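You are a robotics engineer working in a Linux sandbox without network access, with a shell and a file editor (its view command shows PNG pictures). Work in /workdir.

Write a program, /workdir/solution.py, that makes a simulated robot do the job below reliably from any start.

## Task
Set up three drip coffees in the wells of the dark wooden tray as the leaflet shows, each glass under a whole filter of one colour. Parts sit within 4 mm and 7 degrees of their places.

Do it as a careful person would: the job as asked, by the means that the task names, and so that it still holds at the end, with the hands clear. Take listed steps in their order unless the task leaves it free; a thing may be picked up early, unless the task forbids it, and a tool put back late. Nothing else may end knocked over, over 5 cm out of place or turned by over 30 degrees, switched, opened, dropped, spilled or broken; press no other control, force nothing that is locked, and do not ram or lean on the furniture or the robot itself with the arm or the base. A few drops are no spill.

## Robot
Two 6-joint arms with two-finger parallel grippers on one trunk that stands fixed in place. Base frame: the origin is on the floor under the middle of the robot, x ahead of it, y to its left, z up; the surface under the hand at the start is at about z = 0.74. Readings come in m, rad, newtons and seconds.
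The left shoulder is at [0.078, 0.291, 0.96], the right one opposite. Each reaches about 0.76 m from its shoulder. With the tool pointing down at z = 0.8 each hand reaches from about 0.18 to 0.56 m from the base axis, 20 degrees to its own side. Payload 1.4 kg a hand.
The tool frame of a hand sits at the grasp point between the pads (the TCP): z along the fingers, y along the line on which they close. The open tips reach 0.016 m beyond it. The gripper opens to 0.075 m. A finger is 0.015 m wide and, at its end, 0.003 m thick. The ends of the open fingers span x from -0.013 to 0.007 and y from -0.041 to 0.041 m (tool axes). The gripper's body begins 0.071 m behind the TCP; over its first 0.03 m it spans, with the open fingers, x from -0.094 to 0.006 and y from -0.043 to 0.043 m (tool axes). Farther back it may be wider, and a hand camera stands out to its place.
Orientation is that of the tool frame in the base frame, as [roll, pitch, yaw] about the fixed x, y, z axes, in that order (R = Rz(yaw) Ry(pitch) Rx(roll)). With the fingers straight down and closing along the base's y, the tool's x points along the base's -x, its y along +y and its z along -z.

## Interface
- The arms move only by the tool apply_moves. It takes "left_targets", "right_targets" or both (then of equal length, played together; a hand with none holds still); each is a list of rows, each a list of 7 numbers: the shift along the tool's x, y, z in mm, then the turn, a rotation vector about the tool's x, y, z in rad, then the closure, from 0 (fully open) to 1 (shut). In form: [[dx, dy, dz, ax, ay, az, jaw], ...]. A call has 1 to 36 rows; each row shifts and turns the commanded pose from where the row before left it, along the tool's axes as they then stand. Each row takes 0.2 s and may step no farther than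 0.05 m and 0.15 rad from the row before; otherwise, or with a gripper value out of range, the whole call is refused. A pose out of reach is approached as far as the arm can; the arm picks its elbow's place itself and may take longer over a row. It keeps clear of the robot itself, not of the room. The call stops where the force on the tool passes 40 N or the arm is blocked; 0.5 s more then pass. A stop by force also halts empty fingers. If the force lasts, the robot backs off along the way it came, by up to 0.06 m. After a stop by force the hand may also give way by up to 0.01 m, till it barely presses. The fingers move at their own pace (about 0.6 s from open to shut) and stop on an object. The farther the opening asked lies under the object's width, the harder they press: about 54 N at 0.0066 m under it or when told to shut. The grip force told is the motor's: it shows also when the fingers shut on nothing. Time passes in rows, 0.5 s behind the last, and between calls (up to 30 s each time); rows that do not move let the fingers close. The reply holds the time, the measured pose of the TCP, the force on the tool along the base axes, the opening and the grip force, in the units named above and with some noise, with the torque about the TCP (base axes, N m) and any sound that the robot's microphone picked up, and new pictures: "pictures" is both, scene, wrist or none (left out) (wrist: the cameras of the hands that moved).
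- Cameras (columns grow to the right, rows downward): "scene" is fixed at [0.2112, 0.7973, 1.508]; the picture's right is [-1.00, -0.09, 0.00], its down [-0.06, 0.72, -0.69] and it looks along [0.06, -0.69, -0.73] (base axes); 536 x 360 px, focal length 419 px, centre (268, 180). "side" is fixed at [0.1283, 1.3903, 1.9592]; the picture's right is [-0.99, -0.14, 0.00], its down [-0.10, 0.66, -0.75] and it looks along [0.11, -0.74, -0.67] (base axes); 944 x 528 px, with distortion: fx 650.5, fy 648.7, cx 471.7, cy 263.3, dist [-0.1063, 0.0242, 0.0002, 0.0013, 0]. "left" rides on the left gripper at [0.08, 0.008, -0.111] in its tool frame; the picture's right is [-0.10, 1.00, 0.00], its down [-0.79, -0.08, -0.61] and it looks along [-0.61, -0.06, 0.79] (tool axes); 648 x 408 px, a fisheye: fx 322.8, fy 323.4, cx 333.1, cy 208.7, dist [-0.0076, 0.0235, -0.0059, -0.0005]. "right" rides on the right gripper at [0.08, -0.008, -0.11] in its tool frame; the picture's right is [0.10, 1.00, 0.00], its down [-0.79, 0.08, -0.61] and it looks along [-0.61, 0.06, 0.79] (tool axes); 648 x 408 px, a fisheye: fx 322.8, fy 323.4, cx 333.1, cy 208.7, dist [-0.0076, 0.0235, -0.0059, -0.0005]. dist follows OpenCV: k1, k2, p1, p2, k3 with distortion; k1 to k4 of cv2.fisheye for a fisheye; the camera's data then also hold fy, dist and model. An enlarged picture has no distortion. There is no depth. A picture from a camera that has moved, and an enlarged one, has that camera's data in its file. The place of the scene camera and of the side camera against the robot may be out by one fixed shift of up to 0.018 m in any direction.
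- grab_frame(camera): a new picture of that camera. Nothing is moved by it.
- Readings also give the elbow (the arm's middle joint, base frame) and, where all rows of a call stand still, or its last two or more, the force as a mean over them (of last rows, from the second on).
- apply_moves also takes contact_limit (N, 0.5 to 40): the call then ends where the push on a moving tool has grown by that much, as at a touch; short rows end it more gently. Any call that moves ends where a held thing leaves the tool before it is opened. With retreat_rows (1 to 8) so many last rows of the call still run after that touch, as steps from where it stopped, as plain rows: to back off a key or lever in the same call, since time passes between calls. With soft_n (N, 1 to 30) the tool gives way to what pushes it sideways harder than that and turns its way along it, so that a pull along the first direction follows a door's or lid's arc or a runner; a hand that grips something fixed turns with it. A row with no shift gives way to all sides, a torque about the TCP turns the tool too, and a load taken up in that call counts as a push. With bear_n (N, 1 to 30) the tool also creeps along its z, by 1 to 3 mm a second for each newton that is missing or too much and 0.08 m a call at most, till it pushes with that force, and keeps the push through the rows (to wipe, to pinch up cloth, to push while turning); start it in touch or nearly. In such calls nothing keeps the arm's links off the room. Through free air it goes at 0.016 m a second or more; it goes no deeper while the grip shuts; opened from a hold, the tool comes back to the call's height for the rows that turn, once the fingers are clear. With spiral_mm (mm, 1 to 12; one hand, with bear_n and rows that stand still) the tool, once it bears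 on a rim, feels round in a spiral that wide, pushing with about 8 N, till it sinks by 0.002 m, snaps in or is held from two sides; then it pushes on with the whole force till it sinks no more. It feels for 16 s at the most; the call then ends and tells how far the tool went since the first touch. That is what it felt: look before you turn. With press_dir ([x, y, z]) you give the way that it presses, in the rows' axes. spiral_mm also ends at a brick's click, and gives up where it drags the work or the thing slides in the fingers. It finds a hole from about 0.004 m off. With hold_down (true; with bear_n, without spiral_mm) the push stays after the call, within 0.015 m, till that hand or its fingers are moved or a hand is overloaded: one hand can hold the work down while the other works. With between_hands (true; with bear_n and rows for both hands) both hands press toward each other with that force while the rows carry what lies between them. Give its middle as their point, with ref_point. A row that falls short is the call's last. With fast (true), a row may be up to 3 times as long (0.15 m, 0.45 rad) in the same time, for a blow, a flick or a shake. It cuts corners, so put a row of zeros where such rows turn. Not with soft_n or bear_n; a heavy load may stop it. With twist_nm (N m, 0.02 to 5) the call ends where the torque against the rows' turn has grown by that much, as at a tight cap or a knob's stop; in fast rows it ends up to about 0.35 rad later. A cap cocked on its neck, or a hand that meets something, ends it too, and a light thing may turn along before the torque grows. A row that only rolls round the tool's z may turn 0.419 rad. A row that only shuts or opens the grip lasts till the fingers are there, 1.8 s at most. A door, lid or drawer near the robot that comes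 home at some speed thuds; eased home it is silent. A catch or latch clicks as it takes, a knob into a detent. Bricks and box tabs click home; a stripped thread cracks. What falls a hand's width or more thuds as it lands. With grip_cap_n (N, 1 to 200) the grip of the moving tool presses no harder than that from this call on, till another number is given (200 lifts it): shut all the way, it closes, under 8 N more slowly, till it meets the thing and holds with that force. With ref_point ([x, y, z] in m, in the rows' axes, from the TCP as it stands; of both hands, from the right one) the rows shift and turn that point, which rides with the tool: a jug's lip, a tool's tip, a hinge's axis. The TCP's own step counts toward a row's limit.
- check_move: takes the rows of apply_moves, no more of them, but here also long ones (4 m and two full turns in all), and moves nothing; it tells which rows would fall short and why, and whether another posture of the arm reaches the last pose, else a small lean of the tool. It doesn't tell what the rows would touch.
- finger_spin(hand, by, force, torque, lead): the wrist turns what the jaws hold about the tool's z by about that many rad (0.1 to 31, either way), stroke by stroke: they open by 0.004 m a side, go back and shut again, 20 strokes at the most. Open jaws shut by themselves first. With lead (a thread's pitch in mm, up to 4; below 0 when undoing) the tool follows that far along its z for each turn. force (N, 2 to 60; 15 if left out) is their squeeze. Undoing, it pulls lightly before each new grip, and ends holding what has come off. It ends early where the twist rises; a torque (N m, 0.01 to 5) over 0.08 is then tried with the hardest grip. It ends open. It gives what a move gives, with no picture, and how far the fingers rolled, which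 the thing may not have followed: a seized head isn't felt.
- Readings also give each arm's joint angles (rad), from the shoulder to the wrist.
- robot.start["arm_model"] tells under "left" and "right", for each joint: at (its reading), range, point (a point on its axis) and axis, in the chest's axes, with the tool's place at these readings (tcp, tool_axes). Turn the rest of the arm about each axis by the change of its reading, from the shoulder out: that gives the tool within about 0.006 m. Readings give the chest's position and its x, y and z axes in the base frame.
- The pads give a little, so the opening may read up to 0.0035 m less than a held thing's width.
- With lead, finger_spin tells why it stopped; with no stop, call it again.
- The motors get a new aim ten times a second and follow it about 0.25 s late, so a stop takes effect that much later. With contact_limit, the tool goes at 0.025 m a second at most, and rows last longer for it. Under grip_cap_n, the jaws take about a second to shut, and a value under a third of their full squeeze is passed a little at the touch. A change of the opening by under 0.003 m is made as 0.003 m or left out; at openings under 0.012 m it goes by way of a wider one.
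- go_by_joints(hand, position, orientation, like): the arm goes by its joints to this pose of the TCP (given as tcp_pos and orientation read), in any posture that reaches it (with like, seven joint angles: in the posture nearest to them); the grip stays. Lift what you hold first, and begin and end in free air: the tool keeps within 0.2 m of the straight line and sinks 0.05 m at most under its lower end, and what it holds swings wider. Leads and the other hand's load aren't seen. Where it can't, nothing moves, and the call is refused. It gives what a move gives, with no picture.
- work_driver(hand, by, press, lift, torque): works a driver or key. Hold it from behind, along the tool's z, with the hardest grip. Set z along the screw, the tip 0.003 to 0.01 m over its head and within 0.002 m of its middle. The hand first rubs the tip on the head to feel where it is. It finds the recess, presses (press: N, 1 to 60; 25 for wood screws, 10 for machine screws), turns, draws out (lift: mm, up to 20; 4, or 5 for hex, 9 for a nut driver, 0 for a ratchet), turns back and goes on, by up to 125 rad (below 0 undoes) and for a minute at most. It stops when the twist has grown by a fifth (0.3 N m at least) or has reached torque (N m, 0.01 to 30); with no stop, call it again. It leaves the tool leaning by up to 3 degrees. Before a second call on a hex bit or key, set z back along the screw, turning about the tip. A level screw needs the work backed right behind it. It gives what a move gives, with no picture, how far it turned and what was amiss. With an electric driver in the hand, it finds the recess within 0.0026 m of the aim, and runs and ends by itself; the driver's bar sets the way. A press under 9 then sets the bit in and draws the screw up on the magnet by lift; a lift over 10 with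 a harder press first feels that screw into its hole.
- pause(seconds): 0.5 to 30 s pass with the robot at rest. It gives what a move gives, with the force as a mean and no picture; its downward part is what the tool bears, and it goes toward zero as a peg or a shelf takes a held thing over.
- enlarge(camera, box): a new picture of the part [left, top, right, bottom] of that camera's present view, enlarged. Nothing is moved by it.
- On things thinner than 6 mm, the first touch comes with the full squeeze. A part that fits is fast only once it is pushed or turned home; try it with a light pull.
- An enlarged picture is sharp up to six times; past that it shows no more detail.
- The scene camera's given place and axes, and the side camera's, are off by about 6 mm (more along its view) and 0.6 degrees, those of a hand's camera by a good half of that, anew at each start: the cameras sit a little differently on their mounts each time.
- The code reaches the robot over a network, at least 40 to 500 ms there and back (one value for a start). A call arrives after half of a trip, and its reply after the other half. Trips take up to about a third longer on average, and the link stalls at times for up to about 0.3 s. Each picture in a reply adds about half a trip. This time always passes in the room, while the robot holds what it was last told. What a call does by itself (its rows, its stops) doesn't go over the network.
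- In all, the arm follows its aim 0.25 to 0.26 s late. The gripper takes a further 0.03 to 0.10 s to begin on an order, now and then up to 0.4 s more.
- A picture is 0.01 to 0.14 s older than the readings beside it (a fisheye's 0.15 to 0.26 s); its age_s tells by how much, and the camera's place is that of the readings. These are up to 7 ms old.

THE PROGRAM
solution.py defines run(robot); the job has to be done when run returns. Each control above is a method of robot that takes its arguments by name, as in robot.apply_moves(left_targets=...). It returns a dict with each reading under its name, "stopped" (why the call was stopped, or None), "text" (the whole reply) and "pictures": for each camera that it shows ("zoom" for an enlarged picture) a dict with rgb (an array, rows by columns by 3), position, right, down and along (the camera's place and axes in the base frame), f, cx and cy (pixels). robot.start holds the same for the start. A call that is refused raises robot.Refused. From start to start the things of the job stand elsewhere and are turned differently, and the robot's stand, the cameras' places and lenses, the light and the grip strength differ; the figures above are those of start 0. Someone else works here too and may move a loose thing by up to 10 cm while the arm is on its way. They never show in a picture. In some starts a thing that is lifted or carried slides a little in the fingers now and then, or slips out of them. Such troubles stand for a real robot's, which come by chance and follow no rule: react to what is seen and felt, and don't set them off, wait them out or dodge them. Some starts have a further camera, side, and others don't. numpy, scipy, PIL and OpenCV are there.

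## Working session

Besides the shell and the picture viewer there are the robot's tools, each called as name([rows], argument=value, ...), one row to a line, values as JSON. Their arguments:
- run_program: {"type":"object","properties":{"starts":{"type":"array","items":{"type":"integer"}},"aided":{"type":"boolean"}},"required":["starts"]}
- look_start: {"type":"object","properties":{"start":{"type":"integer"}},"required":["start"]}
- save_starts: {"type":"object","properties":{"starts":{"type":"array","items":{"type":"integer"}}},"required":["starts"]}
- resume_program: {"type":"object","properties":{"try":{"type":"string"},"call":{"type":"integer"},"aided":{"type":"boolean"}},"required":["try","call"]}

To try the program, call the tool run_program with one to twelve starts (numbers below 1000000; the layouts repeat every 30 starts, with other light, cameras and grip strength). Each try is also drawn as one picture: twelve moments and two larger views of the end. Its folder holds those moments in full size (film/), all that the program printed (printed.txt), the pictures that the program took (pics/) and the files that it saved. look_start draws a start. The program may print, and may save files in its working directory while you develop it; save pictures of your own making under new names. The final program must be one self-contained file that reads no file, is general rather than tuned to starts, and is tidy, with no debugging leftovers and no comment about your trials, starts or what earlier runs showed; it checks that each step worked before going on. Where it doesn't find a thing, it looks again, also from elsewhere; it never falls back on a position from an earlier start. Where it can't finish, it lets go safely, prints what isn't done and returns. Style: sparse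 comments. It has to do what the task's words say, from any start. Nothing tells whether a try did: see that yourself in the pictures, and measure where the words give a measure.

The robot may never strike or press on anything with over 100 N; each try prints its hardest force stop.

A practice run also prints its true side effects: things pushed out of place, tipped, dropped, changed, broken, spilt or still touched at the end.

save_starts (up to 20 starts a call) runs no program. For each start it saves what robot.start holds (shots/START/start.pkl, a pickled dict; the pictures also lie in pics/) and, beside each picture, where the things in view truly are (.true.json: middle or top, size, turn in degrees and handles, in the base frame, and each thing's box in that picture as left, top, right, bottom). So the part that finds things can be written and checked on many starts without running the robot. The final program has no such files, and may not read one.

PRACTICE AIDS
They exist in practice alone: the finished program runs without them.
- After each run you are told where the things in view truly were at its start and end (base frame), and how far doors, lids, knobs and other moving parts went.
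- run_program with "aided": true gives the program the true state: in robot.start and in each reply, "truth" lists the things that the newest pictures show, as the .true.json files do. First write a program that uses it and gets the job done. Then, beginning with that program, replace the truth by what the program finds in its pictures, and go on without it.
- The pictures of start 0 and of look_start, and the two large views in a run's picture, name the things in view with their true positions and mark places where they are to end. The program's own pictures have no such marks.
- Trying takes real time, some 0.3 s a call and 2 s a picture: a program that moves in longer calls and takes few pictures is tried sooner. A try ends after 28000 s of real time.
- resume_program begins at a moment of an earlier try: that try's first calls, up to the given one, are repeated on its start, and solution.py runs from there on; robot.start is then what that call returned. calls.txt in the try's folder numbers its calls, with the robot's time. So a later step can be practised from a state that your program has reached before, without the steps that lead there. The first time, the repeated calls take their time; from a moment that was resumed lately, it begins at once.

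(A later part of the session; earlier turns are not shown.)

```bash
cd /workdir && wc -l src/*.py && cat src/a_head.py src/b_shapes.py src/d_arm.py
```

```text
   94 src/a_head.py
  152 src/b_shapes.py
  198 src/c_vision.py
  247 src/d_arm.py
  254 src/e_world.py
  219 src/f_plan.py
  371 src/g_job.py
 1535 total
"""Sets up three drip coffees: glasses into the tray's wells, then plates, chambers, presses and lids."""
from contextlib import suppress
from dataclasses import dataclass, replace
from functools import cached_property

import cv2
import numpy as np
from scipy.linalg import block_diag
from scipy.ndimage import maximum_filter
from scipy.spatial import ConvexHull
from scipy.spatial.transform import Rotation

MM = 0.001
UP = np.array([0.0, 0.0, 1.0])
TABLE = 0.74
KINDS = ("glass", "plate", "chamber", "press", "lid")
COLOURS = ("red", "gold", "blue")  # as in the leaflet, from the robot's left to its right


def unit(v):
    v = np.asarray(v, float)
    return v / np.maximum(np.linalg.norm(v, axis=-1, keepdims=True), 1e-12)


def rot(v):
    return Rotation.from_rotvec(v).as_matrix()


def rotvec(R):
    return Rotation.from_matrix(R).as_rotvec()


def skew(v):
    return np.cross(np.eye(3), v)


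def spread(*sigmas):
    return np.diag(np.square(np.hstack(sigmas)))


def flat(v):
    return np.linalg.norm(np.asarray(v)[..., :2], axis=-1)


def outside(*beyond):
    """The distance from a body, given how far a point lies beyond each of its faces."""
    return np.linalg.norm(np.maximum(beyond, 0), axis=0) + np.minimum(np.max(beyond, axis=0), 0)


def lean(axis):
    return np.arctan2(flat(axis), axis[2])


def levelled(axis):
    """The least turn that stands this axis upright."""
    return rot(unit(np.cross(axis, UP)) * lean(axis))


def tool_rot(heading, tilt):
    """Fingers down and leaning toward the heading; they close along a level line."""
    c, s, ct, st = np.broadcast_arrays(np.cos(heading), np.sin(heading), np.cos(tilt), np.sin(tilt))
    rows = [[-ct * c, -s, st * c], [-ct * s, c, st * s], [-st, 0 * s, -ct]]
    return np.stack([np.stack(row, -1) for row in rows], -2)


@dataclass
class Pose:
    p: np.ndarray
    R: np.ndarray

    def __matmul__(self, other):
        return Pose(self.p + self.R @ other.p, self.R @ other.R)

    def __sub__(self, other):
        return np.r_[self.p - other.p, rotvec(self.R @ other.R.T)]

    def inv(self):
        return Pose(-self.R.T @ self.p, self.R.T)

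    def moved(self, step):
        return Pose(self.p + step[:3], rot(step[3:]) @ self.R)

    def raised(self, height):
        return Pose(self.p + UP * height, self.R)

    def out(self, points):
        return self.p + points @ self.R.T

    def into(self, points):
        return (points - self.p) @ self.R


def upright(p, yaw=0.0):
    return Pose(np.array(p, float), rot(UP * yaw))


# ---------------------------------------------------------------- shapes

def ring(radius, z, count):
    a = np.linspace(0, 2 * np.pi, count, endpoint=False)
    return np.c_[radius * np.cos(a), radius * np.sin(a), z + 0 * a], np.c_[-np.sin(a), np.cos(a), 0 * a]


def line(a, b, step=2.5 * MM):
    count = int(np.linalg.norm(b - a) / step) + 1
    return a + np.outer((np.arange(count) + 0.5) / count, b - a), np.tile(unit(b - a), (count, 1))


def join(pieces):
    return tuple(np.vstack(column) for column in zip(*pieces))


def behind_turned(profile, points, eye):
    """Which points a body of revolution hides from the eye."""
    length = np.linalg.norm(eye - points, axis=1, keepdims=True)
    ray = (eye - points) / length
    r0, z0 = profile[:-1].T
    dr, dz = np.diff(profile, axis=0).T
    dz = np.where(np.abs(dz) < 1e-5, 1e-5, dz)
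    at, rate = r0 + dr / dz * (points[:, 2:] - z0), dr / dz * ray[:, 2:]
    a = (ray[:, :2] ** 2).sum(1, keepdims=True) - rate ** 2
    b = (points[:, :2] * ray[:, :2]).sum(1, keepdims=True) - at * rate
    disc = b * b - a * ((points[:, :2] ** 2).sum(1, keepdims=True) - at ** 2)
    hit = False
    for sign in (1, -1):
        t = (sign * np.sqrt(np.maximum(disc, 0)) - b) / a
        u = (points[:, 2:] + t * ray[:, 2:] - z0) / dz
        hit = hit | ((disc > 0) & (t > 0.25 * MM) & (t < length) & (u >= 0) & (u <= 1)).any(1)
    return hit


class Round:
    """A turned part, in mm as (radius, height): its section, and the edges that show in a picture."""
    least = 0.2  # the share of its outline that it takes to fit it

    def __init__(self, body, rings, near=(), far=(), sides=(), hull=None):
        self.body, self.hull = np.array(body) * MM, np.array(hull or body) * MM
        self.rings, self.sides = np.array([*rings, *near, *far]) * MM, np.array(sides) * MM
        self.halves = [0] * len(rings) + [1] * len(near) + [-1] * len(far)
        self.radius, self.height = self.hull.max(0)

    def edges(self, eye):
        pieces = []
        for (r, z), half in zip(self.rings, self.halves):
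            points, along = ring(r, z, max(16, int(r * 2400)))
            kept = half * (points[:, :2] * unit(eye - points)[:, :2]).sum(1) >= abs(half) * 0.1 * r
            pieces.append((points[kept], along[kept]))
        for r0, z0, r1, z1 in self.sides:
            cosine = (r0 + (r1 - r0) / (z1 - z0) * (eye[2] - z0)) / max(flat(eye), 1e-6)
            for sign in (1, -1) if abs(cosine) < 0.95 else ():
                a = np.arctan2(eye[1], eye[0]) + sign * np.arccos(cosine)
                out = np.array([np.cos(a), np.sin(a), 0])
                pieces.append(line(out * r0 + UP * z0, out * r1 + UP * z1))
        points, along = join(pieces)
        shown = ~behind_turned(self.body, points, eye)
        return points[shown], along[shown]

    def hides(self, points, eye):
        return behind_turned(self.hull, points, eye)


class Tray:
    half = np.array([180, 55]) * MM
    height, floor, pitch, well, corner = np.array([18, 11, 115, 27.3, 12]) * MM
    radius, least = 0.19, 0.08

    def edges(self, eye):
        circle, along = ring(1.0, 0.0, 64)
        top = UP * self.height
        pieces = [(circle * self.well + top + [k * self.pitch, 0, 0], along) for k in (-1, 0, 1)]
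        (a, b), c = self.half, self.corner
        for sign in (1, -1):
            pieces.append(line(top + [c - a, sign * b, 0], top + [a - c, sign * b, 0], 5 * MM))
            pieces.append(line(top + [sign * a, c - b, 0], top + [sign * a, b - c, 0]))
        return join(pieces)

    def hides(self, points, eye):
        at = points + (eye - points) * ((self.height - points[:, 2:]) / (eye[2] - points[:, 2:]))
        in_well = np.hypot((at[:, 0] + self.pitch / 2) % self.pitch - self.pitch / 2, at[:, 1]) < self.well
        return (points[:, 2] < self.height) & (np.abs(at[:, :2]) < self.half).all(1) & ~in_well


class Stand:
    """The beam that carries the arms."""
    front, side, top = 0.165, 0.44, 0.865

    @classmethod
    def distance(cls, points):
        return outside(points[..., 0] - cls.front, np.abs(points[..., 1]) - cls.side, points[..., 2] - cls.top)

    @classmethod
    def hides(cls, points, eye):
        share = np.clip((cls.top - 0.001 - points[:, 2:]) / (eye[2] - points[:, 2:] + 1e-9), 0, 1)
        return cls.distance(points + (eye - points) * share) < 0


class Fingers:
    """Both fingers in the tool frame; y is counted outward from the pad."""
    outer = np.array([(6.5, 0.6, 16), (6.5, 2.0, 16), (6.65, 2.9, 15), (6.8, 7.6, -11.6), (7.0, 22.25, -47)]) * MM
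    inner = np.array([(6.0, 0.15, 16), (-4.15, 0.05, 15.75), (-16.75, 0.05, 2), (-45.45, 1.95, -30)]) * MM

    def __init__(self, opening):
        self.gap = np.array([0, opening / 2, 0])

    def edges(self, eye):
        pieces = []
        for side in (1, -1):
            faces_eye = self.gap[1] - side * eye[1] > 8 * MM
            for path in (self.outer, self.inner) if faces_eye else (self.outer,):
                path = (path + self.gap) * [1, side, 1]
                pieces += [line(a, b, 0.8 * MM) for a, b in zip(path, path[1:])]
        return join(pieces)

    def hides(self, points, eye):
        ray, margin = points - eye, 1.2 * MM
        t = (self.outer[0, 0] - eye[0]) / ray[:, 0]
        _, y, z = (eye + ray * t[:, None]).T
        out, crosses = np.abs(y) - self.gap[1], (t > 0) & (t < 1)
        thick = np.interp(z, np.array([-55, -11.6, 16]) * MM, np.array([26, 7.6, 2.9]) * MM)
        hit = crosses & ((z < -58 * MM) | (z < 16 * MM + margin) & (out > -margin) & (out < thick + margin))
        for side in (1, -1):
            t = (side * (self.gap[1] - margin) - eye[1]) / (ray[:, 1] + 1e-9)
            x, _, z = (eye + ray * t[:, None]).T
            hit |= (t > 0) & (t < 1) & (z < 16 * MM + margin) & (x < 7 * MM) & (x > 0.87 * z - 20 * MM)
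        return hit


SHAPES = {
    "glass": Round(body=[(0, 9), (24, 9), (24.6, 20), (0, 20)], hull=[(0, 0), (26, 0), (30.8, 78), (0, 78)],
                   rings=[(30.3, 76.9), (28.35, 76.9)], near=[(24.6, 9.3), (26, 2.5)], far=[(24.3, 20.4)],
                   sides=[(26.3, 6, 30.1, 75)]),
    "plate": Round(body=[(0, 0), (25.5, 0), (25.5, 6), (40.1, 6), (40.9, 8.4), (40, 8.4), (40, 7.4), (31.9, 7.4),
                         (31.9, 15.4), (30.5, 15.3), (30.5, 7.3), (25.2, 7.3), (25.2, 1.5), (0, 1.5)],
                   rings=[(41, 8.5)], near=[(40.25, 5.8), (32, 15.47)], far=[(39.9, 8.5), (30.4, 15.4), (25.1, 7.4)]),
    "chamber": Round(body=[(0, 0), (26, 0), (27.5, 2.3), (27.5, 53.5), (29.5, 53.5), (29.5, 56), (26.6, 56),
                           (26.6, 22), (0, 22)],
                     rings=[(26.56, 56), (29.5, 56), (27.56, 2.25)], sides=[(27.55, 5, 27.55, 52)]),
    "press": Round(body=[(0, 0), (24.3, 0.9), (24.4, 3.9), (23.5, 3.9), (23.5, 1.8), (2.8, 1.8), (2.8, 19), (5.7, 21),
                         (5.4, 32.7), (0, 32.7)],
                   rings=[(24.5, 4), (5.45, 32.75)], near=[(24.42, 0.9)], far=[(23.4, 4)],
                   sides=[(5.75, 22, 5.75, 31), (2.85, 5, 2.85, 18)]),
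    "lid": Round(body=[(0, 0), (25, 0), (25, 6), (30.8, 6), (30.9, 7.6), (5, 12), (5, 15.5), (7.2, 17.5),
                       (7.1, 26.5), (6, 28.1), (0, 28.1)],
                 rings=[(31, 7.7), (6.05, 28.2)], near=[(30.87, 6)], sides=[(7.25, 18, 7.25, 26)]),
    "tray": Tray(),
}


# ---------------------------------------------------------------- arms

class Belief:
    """One Kalman state for the errors of both arms and the places of all things."""

    def __init__(self):
        self.x, self.P = np.zeros(0), np.zeros((0, 0))

    def add(self, sigmas):
        index = len(self.x) + np.arange(len(sigmas))
        self.x, self.P = np.r_[self.x, np.zeros(len(sigmas))], block_diag(self.P, spread(sigmas))
        return index

    def forget(self, index, mean, sigmas, keep=0.0):
        self.x[index] = keep * self.x[index] + (1 - keep) * np.asarray(mean)
        self.P[index] *= keep
        self.P[:, index] *= keep
        self.P[index, index] += (1 - keep ** 2) * np.square(sigmas)

    def slope(self, function, index, x):
        value, H = function(x), np.zeros((6, len(x)))
        for i in index:
            H[:, i] = (function(x + 1e-6 * (np.arange(len(x)) == i)) - value) / 1e-6
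        return value, H

    def update(self, misfit, index, weights, noise, limit=np.inf):
        """Drives weights @ misfit(x) toward zero, unless that is too unlikely."""
        x = self.x
        for _ in range(2):
            value, H = self.slope(misfit, index, x)
            value, H = weights @ (value + H @ (self.x - x)), weights @ H
            S = H @ self.P @ H.T + noise
            gain = np.linalg.solve(S, H @ self.P).T
            x = self.x - gain @ value
        if value @ np.linalg.solve(S, value) > limit:
            return False
        P = self.P - gain @ S @ gain.T
        self.x, self.P = x, (P + P.T) / 2
        return True


class Chain:
    """An arm as six angles: swing, shoulder, elbow, wrist pitch, wrist yaw and roll."""

    def __init__(self, model, chest):
        points, axes = np.array(model["point"]) + chest, unit(model["axis"])
        tool = Pose(np.array(model["tcp"]) + chest, np.array(model["tool_axes"]).T)
        self.base = np.r_[points[0, :2], points[1, 2]]
        plane = np.array([np.cross(axes[1], UP), UP])
        wrist = points[6] + axes[6] * ((points[5] - points[6]) @ axes[6])
        self.offset = plane[0] @ (points[1] - self.base)
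        self.links = np.linalg.norm(np.diff([points[1], points[3], points[4], wrist], axis=0) @ plane.T, axis=1)
        self.wrist = tool.into(wrist)
        sign = np.sign([axes[0, 2], 1, 1, 1, axes[5] @ np.cross(tool.R[:, 2], axes[1]), axes[6] @ tool.R[:, 2]])
        room = (np.array(model["range"]) - np.array(model["at"])[:, None])[[0, 1, 3, 4, 5, 6]]
        self.low, self.high = np.sort(self.angles(tool)[:, None] + room * sign[:, None]).T

    def solve(self, p, R):
        """The angles for many poses at once, and the reach left over."""
        w = p + R @ self.wrist - self.base
        swing = np.arctan2(w[..., 1], w[..., 0])
        out = np.stack([np.cos(swing), np.sin(swing), 0 * swing], -1)
        across, y, z = np.cross(UP, out), R[..., 1], R[..., 2]
        pitch = np.arctan2((z * out).sum(-1), z[..., 2]) % (2 * np.pi)
        yaw = np.arcsin(np.clip((z * across).sum(-1), -1, 1))
        side = unit(np.cross(across, z))
        roll = np.arctan2(-(y * side).sum(-1), (y * np.cross(z, side)).sum(-1))
        a, b, c = self.links
        r, h = (w * out).sum(-1) - self.offset - c * np.sin(pitch), w[..., 2] - c * np.cos(pitch)
        elbow = np.arccos(np.clip((r * r + h * h - a * a - b * b) / (2 * a * b), -1, 1))
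        shoulder = np.arctan2(r, h) - np.arctan2(b * np.sin(elbow), a + b * np.cos(elbow))
        return np.stack([swing, shoulder, elbow, pitch - shoulder - elbow, yaw, roll], -1), a + b - np.hypot(r, h)

    def angles(self, pose):
        return self.solve(pose.p, pose.R)[0]

    def pose(self, angles):
        pitch = np.cumsum(angles[1:4])
        out = np.array([np.cos(angles[0]), np.sin(angles[0]), 0])
        wrist = self.base + out * (self.offset + np.sin(pitch) @ self.links) + UP * (np.cos(pitch) @ self.links)
        R = Rotation.from_euler("ZYX", [angles[0], pitch[2], -angles[4]]).as_matrix() @ rot(angles[5] * UP)
        return Pose(wrist - R @ self.wrist, R)

    def swing(self, p):
        return np.arctan2(p[1] - self.base[1], p[0] - self.base[0])


class Trouble(Exception):
    pass


@dataclass
class Shot:
    arm: object
    picture: dict
    angles: np.ndarray
    opening: float


class Arm:
    """Moves in true poses: the belief holds how far the joints, the tool and the base are from their readings."""
    STEADY = np.repeat([0.04, 0.003, 0.02, 0.004], [6, 3, 3, 3])
    PASSING = np.repeat([0.0012, 0.005], 3)
    FRICTION = np.radians([0.3, 0.8, 0.5, 0.55, 0.55, 0.45])
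    PLAY = np.radians([0.3, 1.1, 0.3, 0.5, 0.5, 0.5])  # what a joint needs extra to turn back
    WIDEST = 0.075

    def __init__(self, robot, name, belief):
        self.robot, self.name, self.belief = robot, name, belief
        self.side = 1 if name == "left" else -1
        self.chain = Chain(robot.start["arm_model"][name], np.array(robot.start["chest position"]))
        self.index = belief.add(np.r_[self.STEADY, self.PASSING])
        self.take(robot.start)
        self.aim, self.seen_at = self.chain.pose(self.angles), self.angles
        self.jaw, self.load, self.grip = 0.0, None, None
        self.way, self.adrift, self.parked = np.ones(6), True, False
        self.lens = robot.start["pictures"][name]
        self.mount = self.aim.inv() @ camera_of(self.lens)
        # taken together, the errors leave the fingertips within millimetres of their reading
        middle = np.array([0.42, 0.1 * self.side, 0.82])
        read = Pose(middle, tool_rot(self.chain.swing(middle), 0.3))
        belief.update(lambda x: self.tool_at(self.chain.angles(read), x) - read, self.index[:15], np.eye(3, 6),
                      spread([0.003] * 3))

    def take(self, reply):
        R = Rotation.from_euler("xyz", reply[self.name + "_orientation"]).as_matrix()
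        self.angles = self.chain.angles(Pose(np.array(reply[self.name + "_tcp_pos"]), R))
        self.opening, self.joints = reply[self.name + "_opening"], list(reply[self.name + "_joint angles"])

    def call(self, control, **arguments):
        try:
            return getattr(self.robot, control)(**arguments)
        except self.robot.Refused as refusal:
            raise Trouble(f"{control} was refused: {refusal}") from refusal

    def tool_at(self, angles, x):
        e = x[self.index]
        tool = self.chain.pose(angles + e[:6]) @ Pose(e[6:9], rot(e[9:12]))
        return tool.moved(e[15:] + np.r_[e[12:15], 0, 0, 0])

    def solve(self, p, R):
        e = self.belief.x[self.index]
        R = rot(-e[18:]) @ R @ rot(-e[9:12])
        angles, spare = self.chain.solve(p - e[12:15] - e[15:18] - R @ e[6:9], R)
        return angles - e[:6], spare

    def angles_for(self, tool):
        return self.solve(tool.p, tool.R)[0]

    @property
    def tool(self):
        return self.tool_at(self.angles, self.belief.x)

    @property
    def empty(self):
        return self.opening < 0.002

    def arrive(self, angles):
        keep = np.exp(-0.01 - np.linalg.norm(angles - self.seen_at))
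        self.belief.forget(self.index[15:], 0, self.PASSING, keep)
        self.seen_at = angles

    def send(self, aims, step):
        """Runs through these commanded angles; tells why the arm stopped early, if it did."""
        rows, aim = [], self.aim
        low, high = self.chain.low + 0.01, self.chain.high - 0.01
        for goal in (self.chain.pose(np.clip(angles, low, high)) for angles in aims):
            change = goal - aim
            count = int(max(np.linalg.norm(change[:3]) / step, np.linalg.norm(change[3:]) / 0.13)) + 1
            for left in range(count, 0, -1):
                shift, turn = (goal - aim).reshape(2, 3) @ aim.R / left
                shift, turn = np.round(shift / MM, 1), np.round(turn, 3)  # as finely as the robot takes them
                aim = aim @ Pose(shift * MM, rot(turn))
                rows.append(([*map(float, np.r_[shift, turn]), self.jaw], aim))
        for first in range(0, len(rows), 36):
            targets, reached = zip(*rows[first:first + 36])
            reply = self.call("apply_moves", **{self.name + "_targets": list(targets)})
            self.take(reply)
            self.aim, self.parked = reached[-1], False
            if reply["stopped"]:
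                self.aim, self.adrift = self.chain.pose(self.angles), True
                raise Trouble(f"the {self.name} arm stopped: {reply['stopped']}")

    def follow(self, tools, step=0.03):
        """Passes through these poses, each joint led by its friction."""
        path = np.array([self.angles] + [self.angles_for(tool) for tool in tools])
        turns = np.diff(path, axis=0)
        for turn in turns:
            self.way = np.where(np.abs(turn) > 0.0015, np.sign(turn), self.way)
        self.send(path[1:] + 0.6 * self.FRICTION * np.clip(turns / 0.004, -1, 1), step)

    def straight(self, tool, step=0.015):
        start = self.tool
        change = tool - start
        count = int(max(np.linalg.norm(change[:3]) / (0.8 * step), np.linalg.norm(change[3:]) / 0.1)) + 1
        self.follow([start.moved(change * (k + 1) / count) for k in range(count)], step)

    def nudge(self, point, goal):
        """One step of feedback that brings a point of the tool, with the tool's axes, to a pose close by."""
        def at(angles):
            return self.tool_at(angles, self.belief.x) @ upright(point)

        now, weights = at(self.angles), 1 / np.array([0.0005, 0.0005, 0.001, 0.003, 0.003, 0.003])
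        slope = np.array([(at(self.angles + step) - now) * weights for step in 1e-5 * np.eye(6)]) / 1e-5
        turn = np.linalg.solve(slope @ slope.T + np.eye(6) / 0.03 ** 2, slope @ (weights * (goal - now)))
        back = turn * self.way < -0.0015
        self.way = np.where(back, -self.way, self.way)
        lag = self.chain.angles(self.aim) - self.angles + back * self.way * self.PLAY
        self.send([self.angles + np.clip(lag, -0.06, 0.06) + 0.85 * turn], 0.005)

    def anchor(self):
        """Makes the commanded pose known again, in free air."""
        aim = self.chain.pose(self.angles)
        with suppress(Trouble):
            self.take(self.call("go_by_joints", hand=self.name, position=aim.p.tolist(), like=self.joints,
                                orientation=Rotation.from_matrix(aim.R).as_euler("xyz").tolist()))
            self.aim, self.adrift = aim, False

    def open_to(self, width, **options):
        self.jaw = float(np.clip(1 - width / self.WIDEST, 0, 1))
        self.take(self.call("apply_moves", **{self.name + "_targets": [[0] * 6 + [self.jaw]] * 3}, **options))

    def shoot(self, around=None):
        """An undistorted picture of these points of the tool frame, or a wide one."""
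        box = np.array([-210, -200, 210, 40])
        if around is not None:
            q = self.mount.into(around)
            uv = self.lens["f"] * unit(q[:, :2]) * np.arctan2(flat(q), q[:, 2])[:, None]
            box = np.clip(np.r_[uv.min(0), uv.max(0)], [-220, -200, -160, -160], [160, 60, 220, 110])
        box = np.maximum(box + [self.lens["cx"], self.lens["cy"]] * 2, 0)
        self.take(self.call("pause", seconds=0.5))
        reply = self.call("enlarge", camera=self.name, box=[int(edge) for edge in box])
        return Shot(self, reply["pictures"]["zoom"], self.angles, self.opening)

    def calibrate(self):
        """Finds where the camera truly sits from the outline of the fingers."""
        shot = self.shoot(np.array([[7, -55, -10], [7, 55, -10], [7, 0, -50], [20, 0, 30]]) * MM)
        lever = np.eye(6)
        lever[:3, 3:] = skew(self.mount.p)
        prior = lever @ spread([0.004] * 3, [0.005] * 3) @ lever.T
        fit = View(shot.picture, self.mount).fit(Fingers(shot.opening), upright([0, 0, 0]), prior)
        if fit is None or fit.quality < 0.7:
            return False
        self.mount = fit.pose.inv() @ self.mount
        return True
```

```bash
cd /workdir && cat src/f_plan.py
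```

```text
# ---------------------------------------------------------------- where a hand fits

@dataclass
class Handling:
    """Heights are over the part's own foot."""
    opening: float  # to go over it
    width: float  # as read while it is held
    tips: float  # height of the fingertips
    touch: float  # where the pads bear, over the fingertips
    seat: float  # over the foot of what it rests on
    depth: float  # how far it sinks into that


HANDLING = {kind: Handling(*np.array(sizes) * MM) for kind, sizes in {
    "glass": (75, 60.5, 57, 14, 11, 7),
    "plate": (75, 64, 10.5, 3.5, 72, 6),
    "chamber": (75, 57, 36, 13, 7.6, 8),
    "press": (36, 11, 21, 7, 22, 34),
    "lid": (38, 14, 15, 7, 49.8, 6)}.items()}
TILTS = np.array([0.1, 0.2, 0.3, 0.4, 0.5, 0.6, 0.7, 0.8, 0.9, 1.0])
TURNS = np.linspace(-2.0, 2.0, 21)
HOVER = 0.035
SPARE = 0.007  # nearer than this to its full stretch an arm cannot be steered


def grasp_at(kind, pose, heading, tilt):
    """The tool's place and axes that put the part's axis through the middle of the pads."""
    handling, R = HANDLING[kind], tool_rot(heading, tilt)
    end, h = 10.6 * MM, handling.touch
    far = np.minimum(h / np.tan(tilt), end * np.cos(tilt) + (h - end * np.sin(tilt)) * np.tan(0.72 - tilt))
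    middle = (far - h * np.tan(tilt)) / 2
    corner = UP * handling.tips - np.cross(R[..., 1], UP) * np.asarray(middle)[..., None]
    return pose.out(corner - R @ (np.array([6.5, 0, 16]) * MM)), pose.R @ R


def hand_points(opening):
    """Points on the fingers, and on the rest of the hand, in the tool frame."""
    gap = opening / 2 / MM
    fingers = [(x, side * y, z) for z, thick in ((16, 3), (2, 5.5), (-12, 8), (-30, 16)) for side in (1, -1)
               for x in (7, 0.45 * z - 6, 0.9 * z - 19) for y in (gap, gap + thick)]
    rest = [(x, side * y, -52) for x in (7, -25, -60, -94) for y in (gap, gap + 24) for side in (1, -1)]
    rest += [(x, y, z) for x in (7, -44, -94) for y in (-45, 0, 45) for z in (-71, -101)]
    rest += [(x, y, z) for x, z in ((40, -125), (72, -125), (86, -142), (102, -129), (89, -111)) for y in (-20, 0, 20)]
    rest += [(x, y, z) for x in (-9, -130) for y in (-32, 0, 32) for z in (-136, -170, -205, -240)]
    return np.array(fingers) * MM, np.array(rest) * MM


def clearance(points, posts):
    """The least distance of each set of points from the posts (x, y, radius, top) and the robot's stand."""
    aside = np.hypot(points[..., :1] - posts[:, 0], points[..., 1:2] - posts[:, 1]) - posts[:, 2]
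    return np.minimum(outside(aside, points[..., 2:] - posts[:, 3]).min(-1, initial=1.0), Stand.distance(points)).min(-1)


def post(kind, pose):
    hull = pose.out(np.vstack([ring(r, z, 8)[0] for r, z in SHAPES[kind].hull]))
    middle = (hull.min(0) + hull.max(0)) / 2
    return [*middle[:2], flat(hull - middle).max(), hull[:, 2].max()]


def hand_costs(arm, tcp, R, opening, posts, beside, rise, ease, wall):
    """How awkward these tool poses are for reach and room; the fingers only mind the posts `beside`."""
    cost = 0 * tcp[..., 0]
    for z, least, weight in ((0.0, SPARE, 2.0), (rise, 0.0, 0.5)):
        angles, spare = arm.solve(tcp + UP * z, R)
        free = (angles > arm.chain.low + 0.06).all(-1) & (angles < arm.chain.high - 0.06).all(-1)
        cost += np.where(free & (spare > least), weight * np.maximum(1 - spare / ease, 0) ** 2, np.inf)
    ok = np.isfinite(cost)
    fingers, rest = (tcp[ok][:, None] + points @ R[ok].transpose(0, 2, 1) for points in hand_points(opening))
    room = np.min([clearance(fingers, beside), clearance(rest, posts), rest[..., 2].min(-1) - TABLE,
                   (wall + 0.25 * (rest[..., 2] - TABLE) - rest[..., 0]).min(-1)], axis=0)
    cost[ok] += np.where(room > 0.003, 4 * np.maximum(1 - room / 0.022, 0) ** 2, np.inf)
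    return cost


@dataclass
class Move:
    cost: float
    part: Part = None
    arm: Arm = None
    tilt: float = 0.0
    pick: float = 0.0  # headings
    place: float = 0.0
    slot: int = None  # the coffee that it goes to, or else
    spot: np.ndarray = None  # a place on the table


class Planner:
    FAIR = 4.0

    def __init__(self, world, arms):
        self.world, self.arms = world, arms
        self.stacks = [[], [], []]
        footprints = [part.pose.out(ring(0.012, 0, 8)[0]) for part in world.standing()]
        self.ground = ConvexHull(np.vstack(footprints)[:, :2]).equations
        plates = np.array([part.pose.p for part in world.standing() if part.pose.p[2] > TABLE + RAIL - 0.002])
        along = unit(plates[plates[:, 0].argmax()] - plates[plates[:, 0].argmin()]) if len(plates) else None
        self.rail = [[*(p + along * step)[:2], 0.024, TABLE + RAIL]
                     for p in plates for step in np.linspace(-0.06, 0.06, 5)]

    def bearer(self, slot, kind):
        """What this part of a coffee rests on, once that is in place."""
        below = [self.world.tray] + self.stacks[slot]
        level = KINDS.index(kind) - (kind == "lid")
        return below[level] if level < len(below) else None

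    def seat(self, slot, kind):
        """Where the foot of this part of a coffee belongs: on its bearer, and drawn toward the well's axis."""
        well = self.world.tray.pose.out(np.array([(1 - slot) * Tray.pitch, 0, 0]))
        bearer = self.bearer(slot, kind)
        if bearer is self.world.tray:
            base = well
        else:
            base = bearer.pose.p if bearer else self.seat(slot, KINDS[KINDS.index(kind) - 1 - (kind == "lid")])
        return base + np.r_[np.clip(0.5 * (well - base)[:2], -0.0007, 0.0007), HANDLING[kind].seat]

    def posts(self, without=None, built=0, loose=True):
        """All that stands about; `built` adds so many layers of the coffees ahead of time."""
        tray = self.world.tray.pose
        posts = [[*tray.out(np.array([x, y, 0]))[:2], 0.036, TABLE + Tray.height]
                 for x in np.linspace(-0.155, 0.155, 7) for y in (-0.028, 0.028)] + self.rail
        posts += [[*arm.chain.base[:2], 0.055, 1.0] for arm in self.arms]
        posts += [post(kind, upright(self.seat(slot, kind))) for slot in range(3) for kind in KINDS[:built]]
        posts += [post(part.kind, part.pose) for part in self.world.parts if part.standing and part is not without
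                  and (part.slot is not None or loose and KINDS.index(part.kind) >= built - 1)]
        return np.array(posts)

    def wall(self, kind, p):
        """How far out the hand may go at table height: the leaflet may rise just behind a far part."""
        backed = p[0] > self.world.tray.pose.p[0] + 0.08 and p[2] < TABLE + 0.01
        return p[0] + SHAPES[kind].radius + 0.025 if backed else 1.0

    def costs(self, arm, kind, pose, posts, picking):
        """For each tilt, the least cost of holding a part at this pose, and the heading that has it."""
        handling, p = HANDLING[kind], pose.p
        fine = not picking and p[2] > TABLE + 0.005
        headings = arm.chain.swing(p) + TURNS
        beside = posts[(flat(posts - np.r_[p, 0]) > 0.015) & (posts[:, 3] > p[2] + 0.006)]
        cost = 0.4 * TURNS ** 2 + hand_costs(
            arm, *grasp_at(kind, pose, headings[None], TILTS[:, None]),
            handling.opening if picking else min(handling.width + 0.013, Arm.WIDEST), posts, beside,
            HOVER + handling.depth * (p[2] > TABLE + 0.05), 0.065 if fine else 0.035, self.wall(kind, p))
        bias = (TILTS - 0.3) ** 2 * (10 if fine else 3)
        return cost.min(1) + np.where(fine & (TILTS > 0.75), np.inf, bias), headings[cost.argmin(1)]

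    def between(self, part, start, end, posts, **goal):
        best = Move(np.inf)
        for arm in self.arms:
            if max(flat(start.p - arm.chain.base), flat(end - arm.chain.base)) < 0.76:
                pick, picks = self.costs(arm, part.kind, start, posts, True)
                place, places = self.costs(arm, part.kind, upright(end), posts, False)
                k = np.argmin(pick + place)
                if pick[k] + place[k] < best.cost:
                    best = Move(pick[k] + place[k], part, arm, TILTS[k], picks[k], places[k], **goal)
        return best

    def direct(self, part, slot):
        return self.between(part, part.pose, self.seat(slot, part.kind), self.posts(part), slot=slot)

    def spots(self, radius, posts, near, count):
        """Free spots of the table, close to these points and apart from each other; and how cramped they are."""
        spots = np.mgrid[0.24:self.world.tray.pose.p[0] + 0.08:0.015, -0.55:0.55:0.015, TABLE:1].reshape(3, -1).T
        spots = spots[(spots[:, :2] @ self.ground[:, :2].T + self.ground[:, 2] < 0).all(1)]
        room = clearance(spots[:, None] - UP, posts) - radius
        cramped = 4 * np.maximum(1 - room / 0.04, 0) ** 2
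        order, chosen = np.argsort(cramped + sum(flat(spots - p) for p in near)), []
        for k in order[room[order] > 0.012]:
            if len(chosen) < count and all(flat(spots[k] - other) > 0.035 for other, _ in chosen):
                chosen.append((spots[k], cramped[k]))
        return chosen

    def aside(self, part, slot):
        """A move to a free spot of the table from where the part can reach its coffee when its turn comes."""
        now, later = self.posts(part), self.posts(part, KINDS.index(part.kind) + 1)
        start, seat, best = part.pose, self.seat(slot, part.kind), Move(np.inf)
        for spot, cramped in self.spots(part.shape.radius, self.posts(), (start.p, seat, seat), 40):
            move = self.between(part, start, spot, now, spot=spot)
            move.cost += cramped
            if move.cost < best.cost:
                move.cost += self.between(part, upright(spot), seat, later).cost
                best = min(best, move, key=lambda move: move.cost)
        return best

    def set_down(self, move):
        """A free spot of the table for a part that is already in the hand."""
        posts, k, options = self.posts(), np.argmin(np.abs(TILTS - move.tilt)), [move]
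        for spot, cramped in self.spots(move.part.shape.radius, posts, [move.arm.tool.p], 60):
            costs, headings = self.costs(move.arm, move.part.kind, upright(spot), posts, False)
            options.append(replace(move, cost=costs[k] + cramped, place=headings[k], slot=None, spot=spot))
        return min(options[1:] or options, key=lambda move: move.cost)

    def slots_for(self, part):
        if part.kind != "glass":
            return [COLOURS.index(part.colour)]
        return [slot for slot in range(3) if not self.stacks[slot]]

    def pick_cost(self, part, posts):
        return min(self.costs(arm, part.kind, part.pose, posts, True)[0].min() for arm in self.arms)

    def choose(self, tasks):
        """The next move for these (part, slot) pairs; it first saves any part that would be walled in."""
        move = min((self.direct(*task) for task in tasks), key=lambda move: move.cost)
        if move.cost > self.FAIR:
            relay = min((self.aside(*task) for task in tasks), key=lambda move: move.cost)
            if relay.cost + 1.5 < move.cost:
                return relay
        if move.part is None:
            return move
        fixed = self.posts(loose=False)
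        after = np.vstack([fixed, post(move.part.kind, upright(self.seat(move.slot, move.part.kind)))])
        for part in self.world.parts:
            if part.standing and part.slot is None and part is not move.part and part.tries < 3:
                cost = self.pick_cost(part, after)
                if cost > self.FAIR and cost > self.pick_cost(part, fixed) + 1.5:
                    rescue = self.aside(part, self.slots_for(part)[0])
                    if rescue.cost < cost + 2:
                        return rescue
        return move
```

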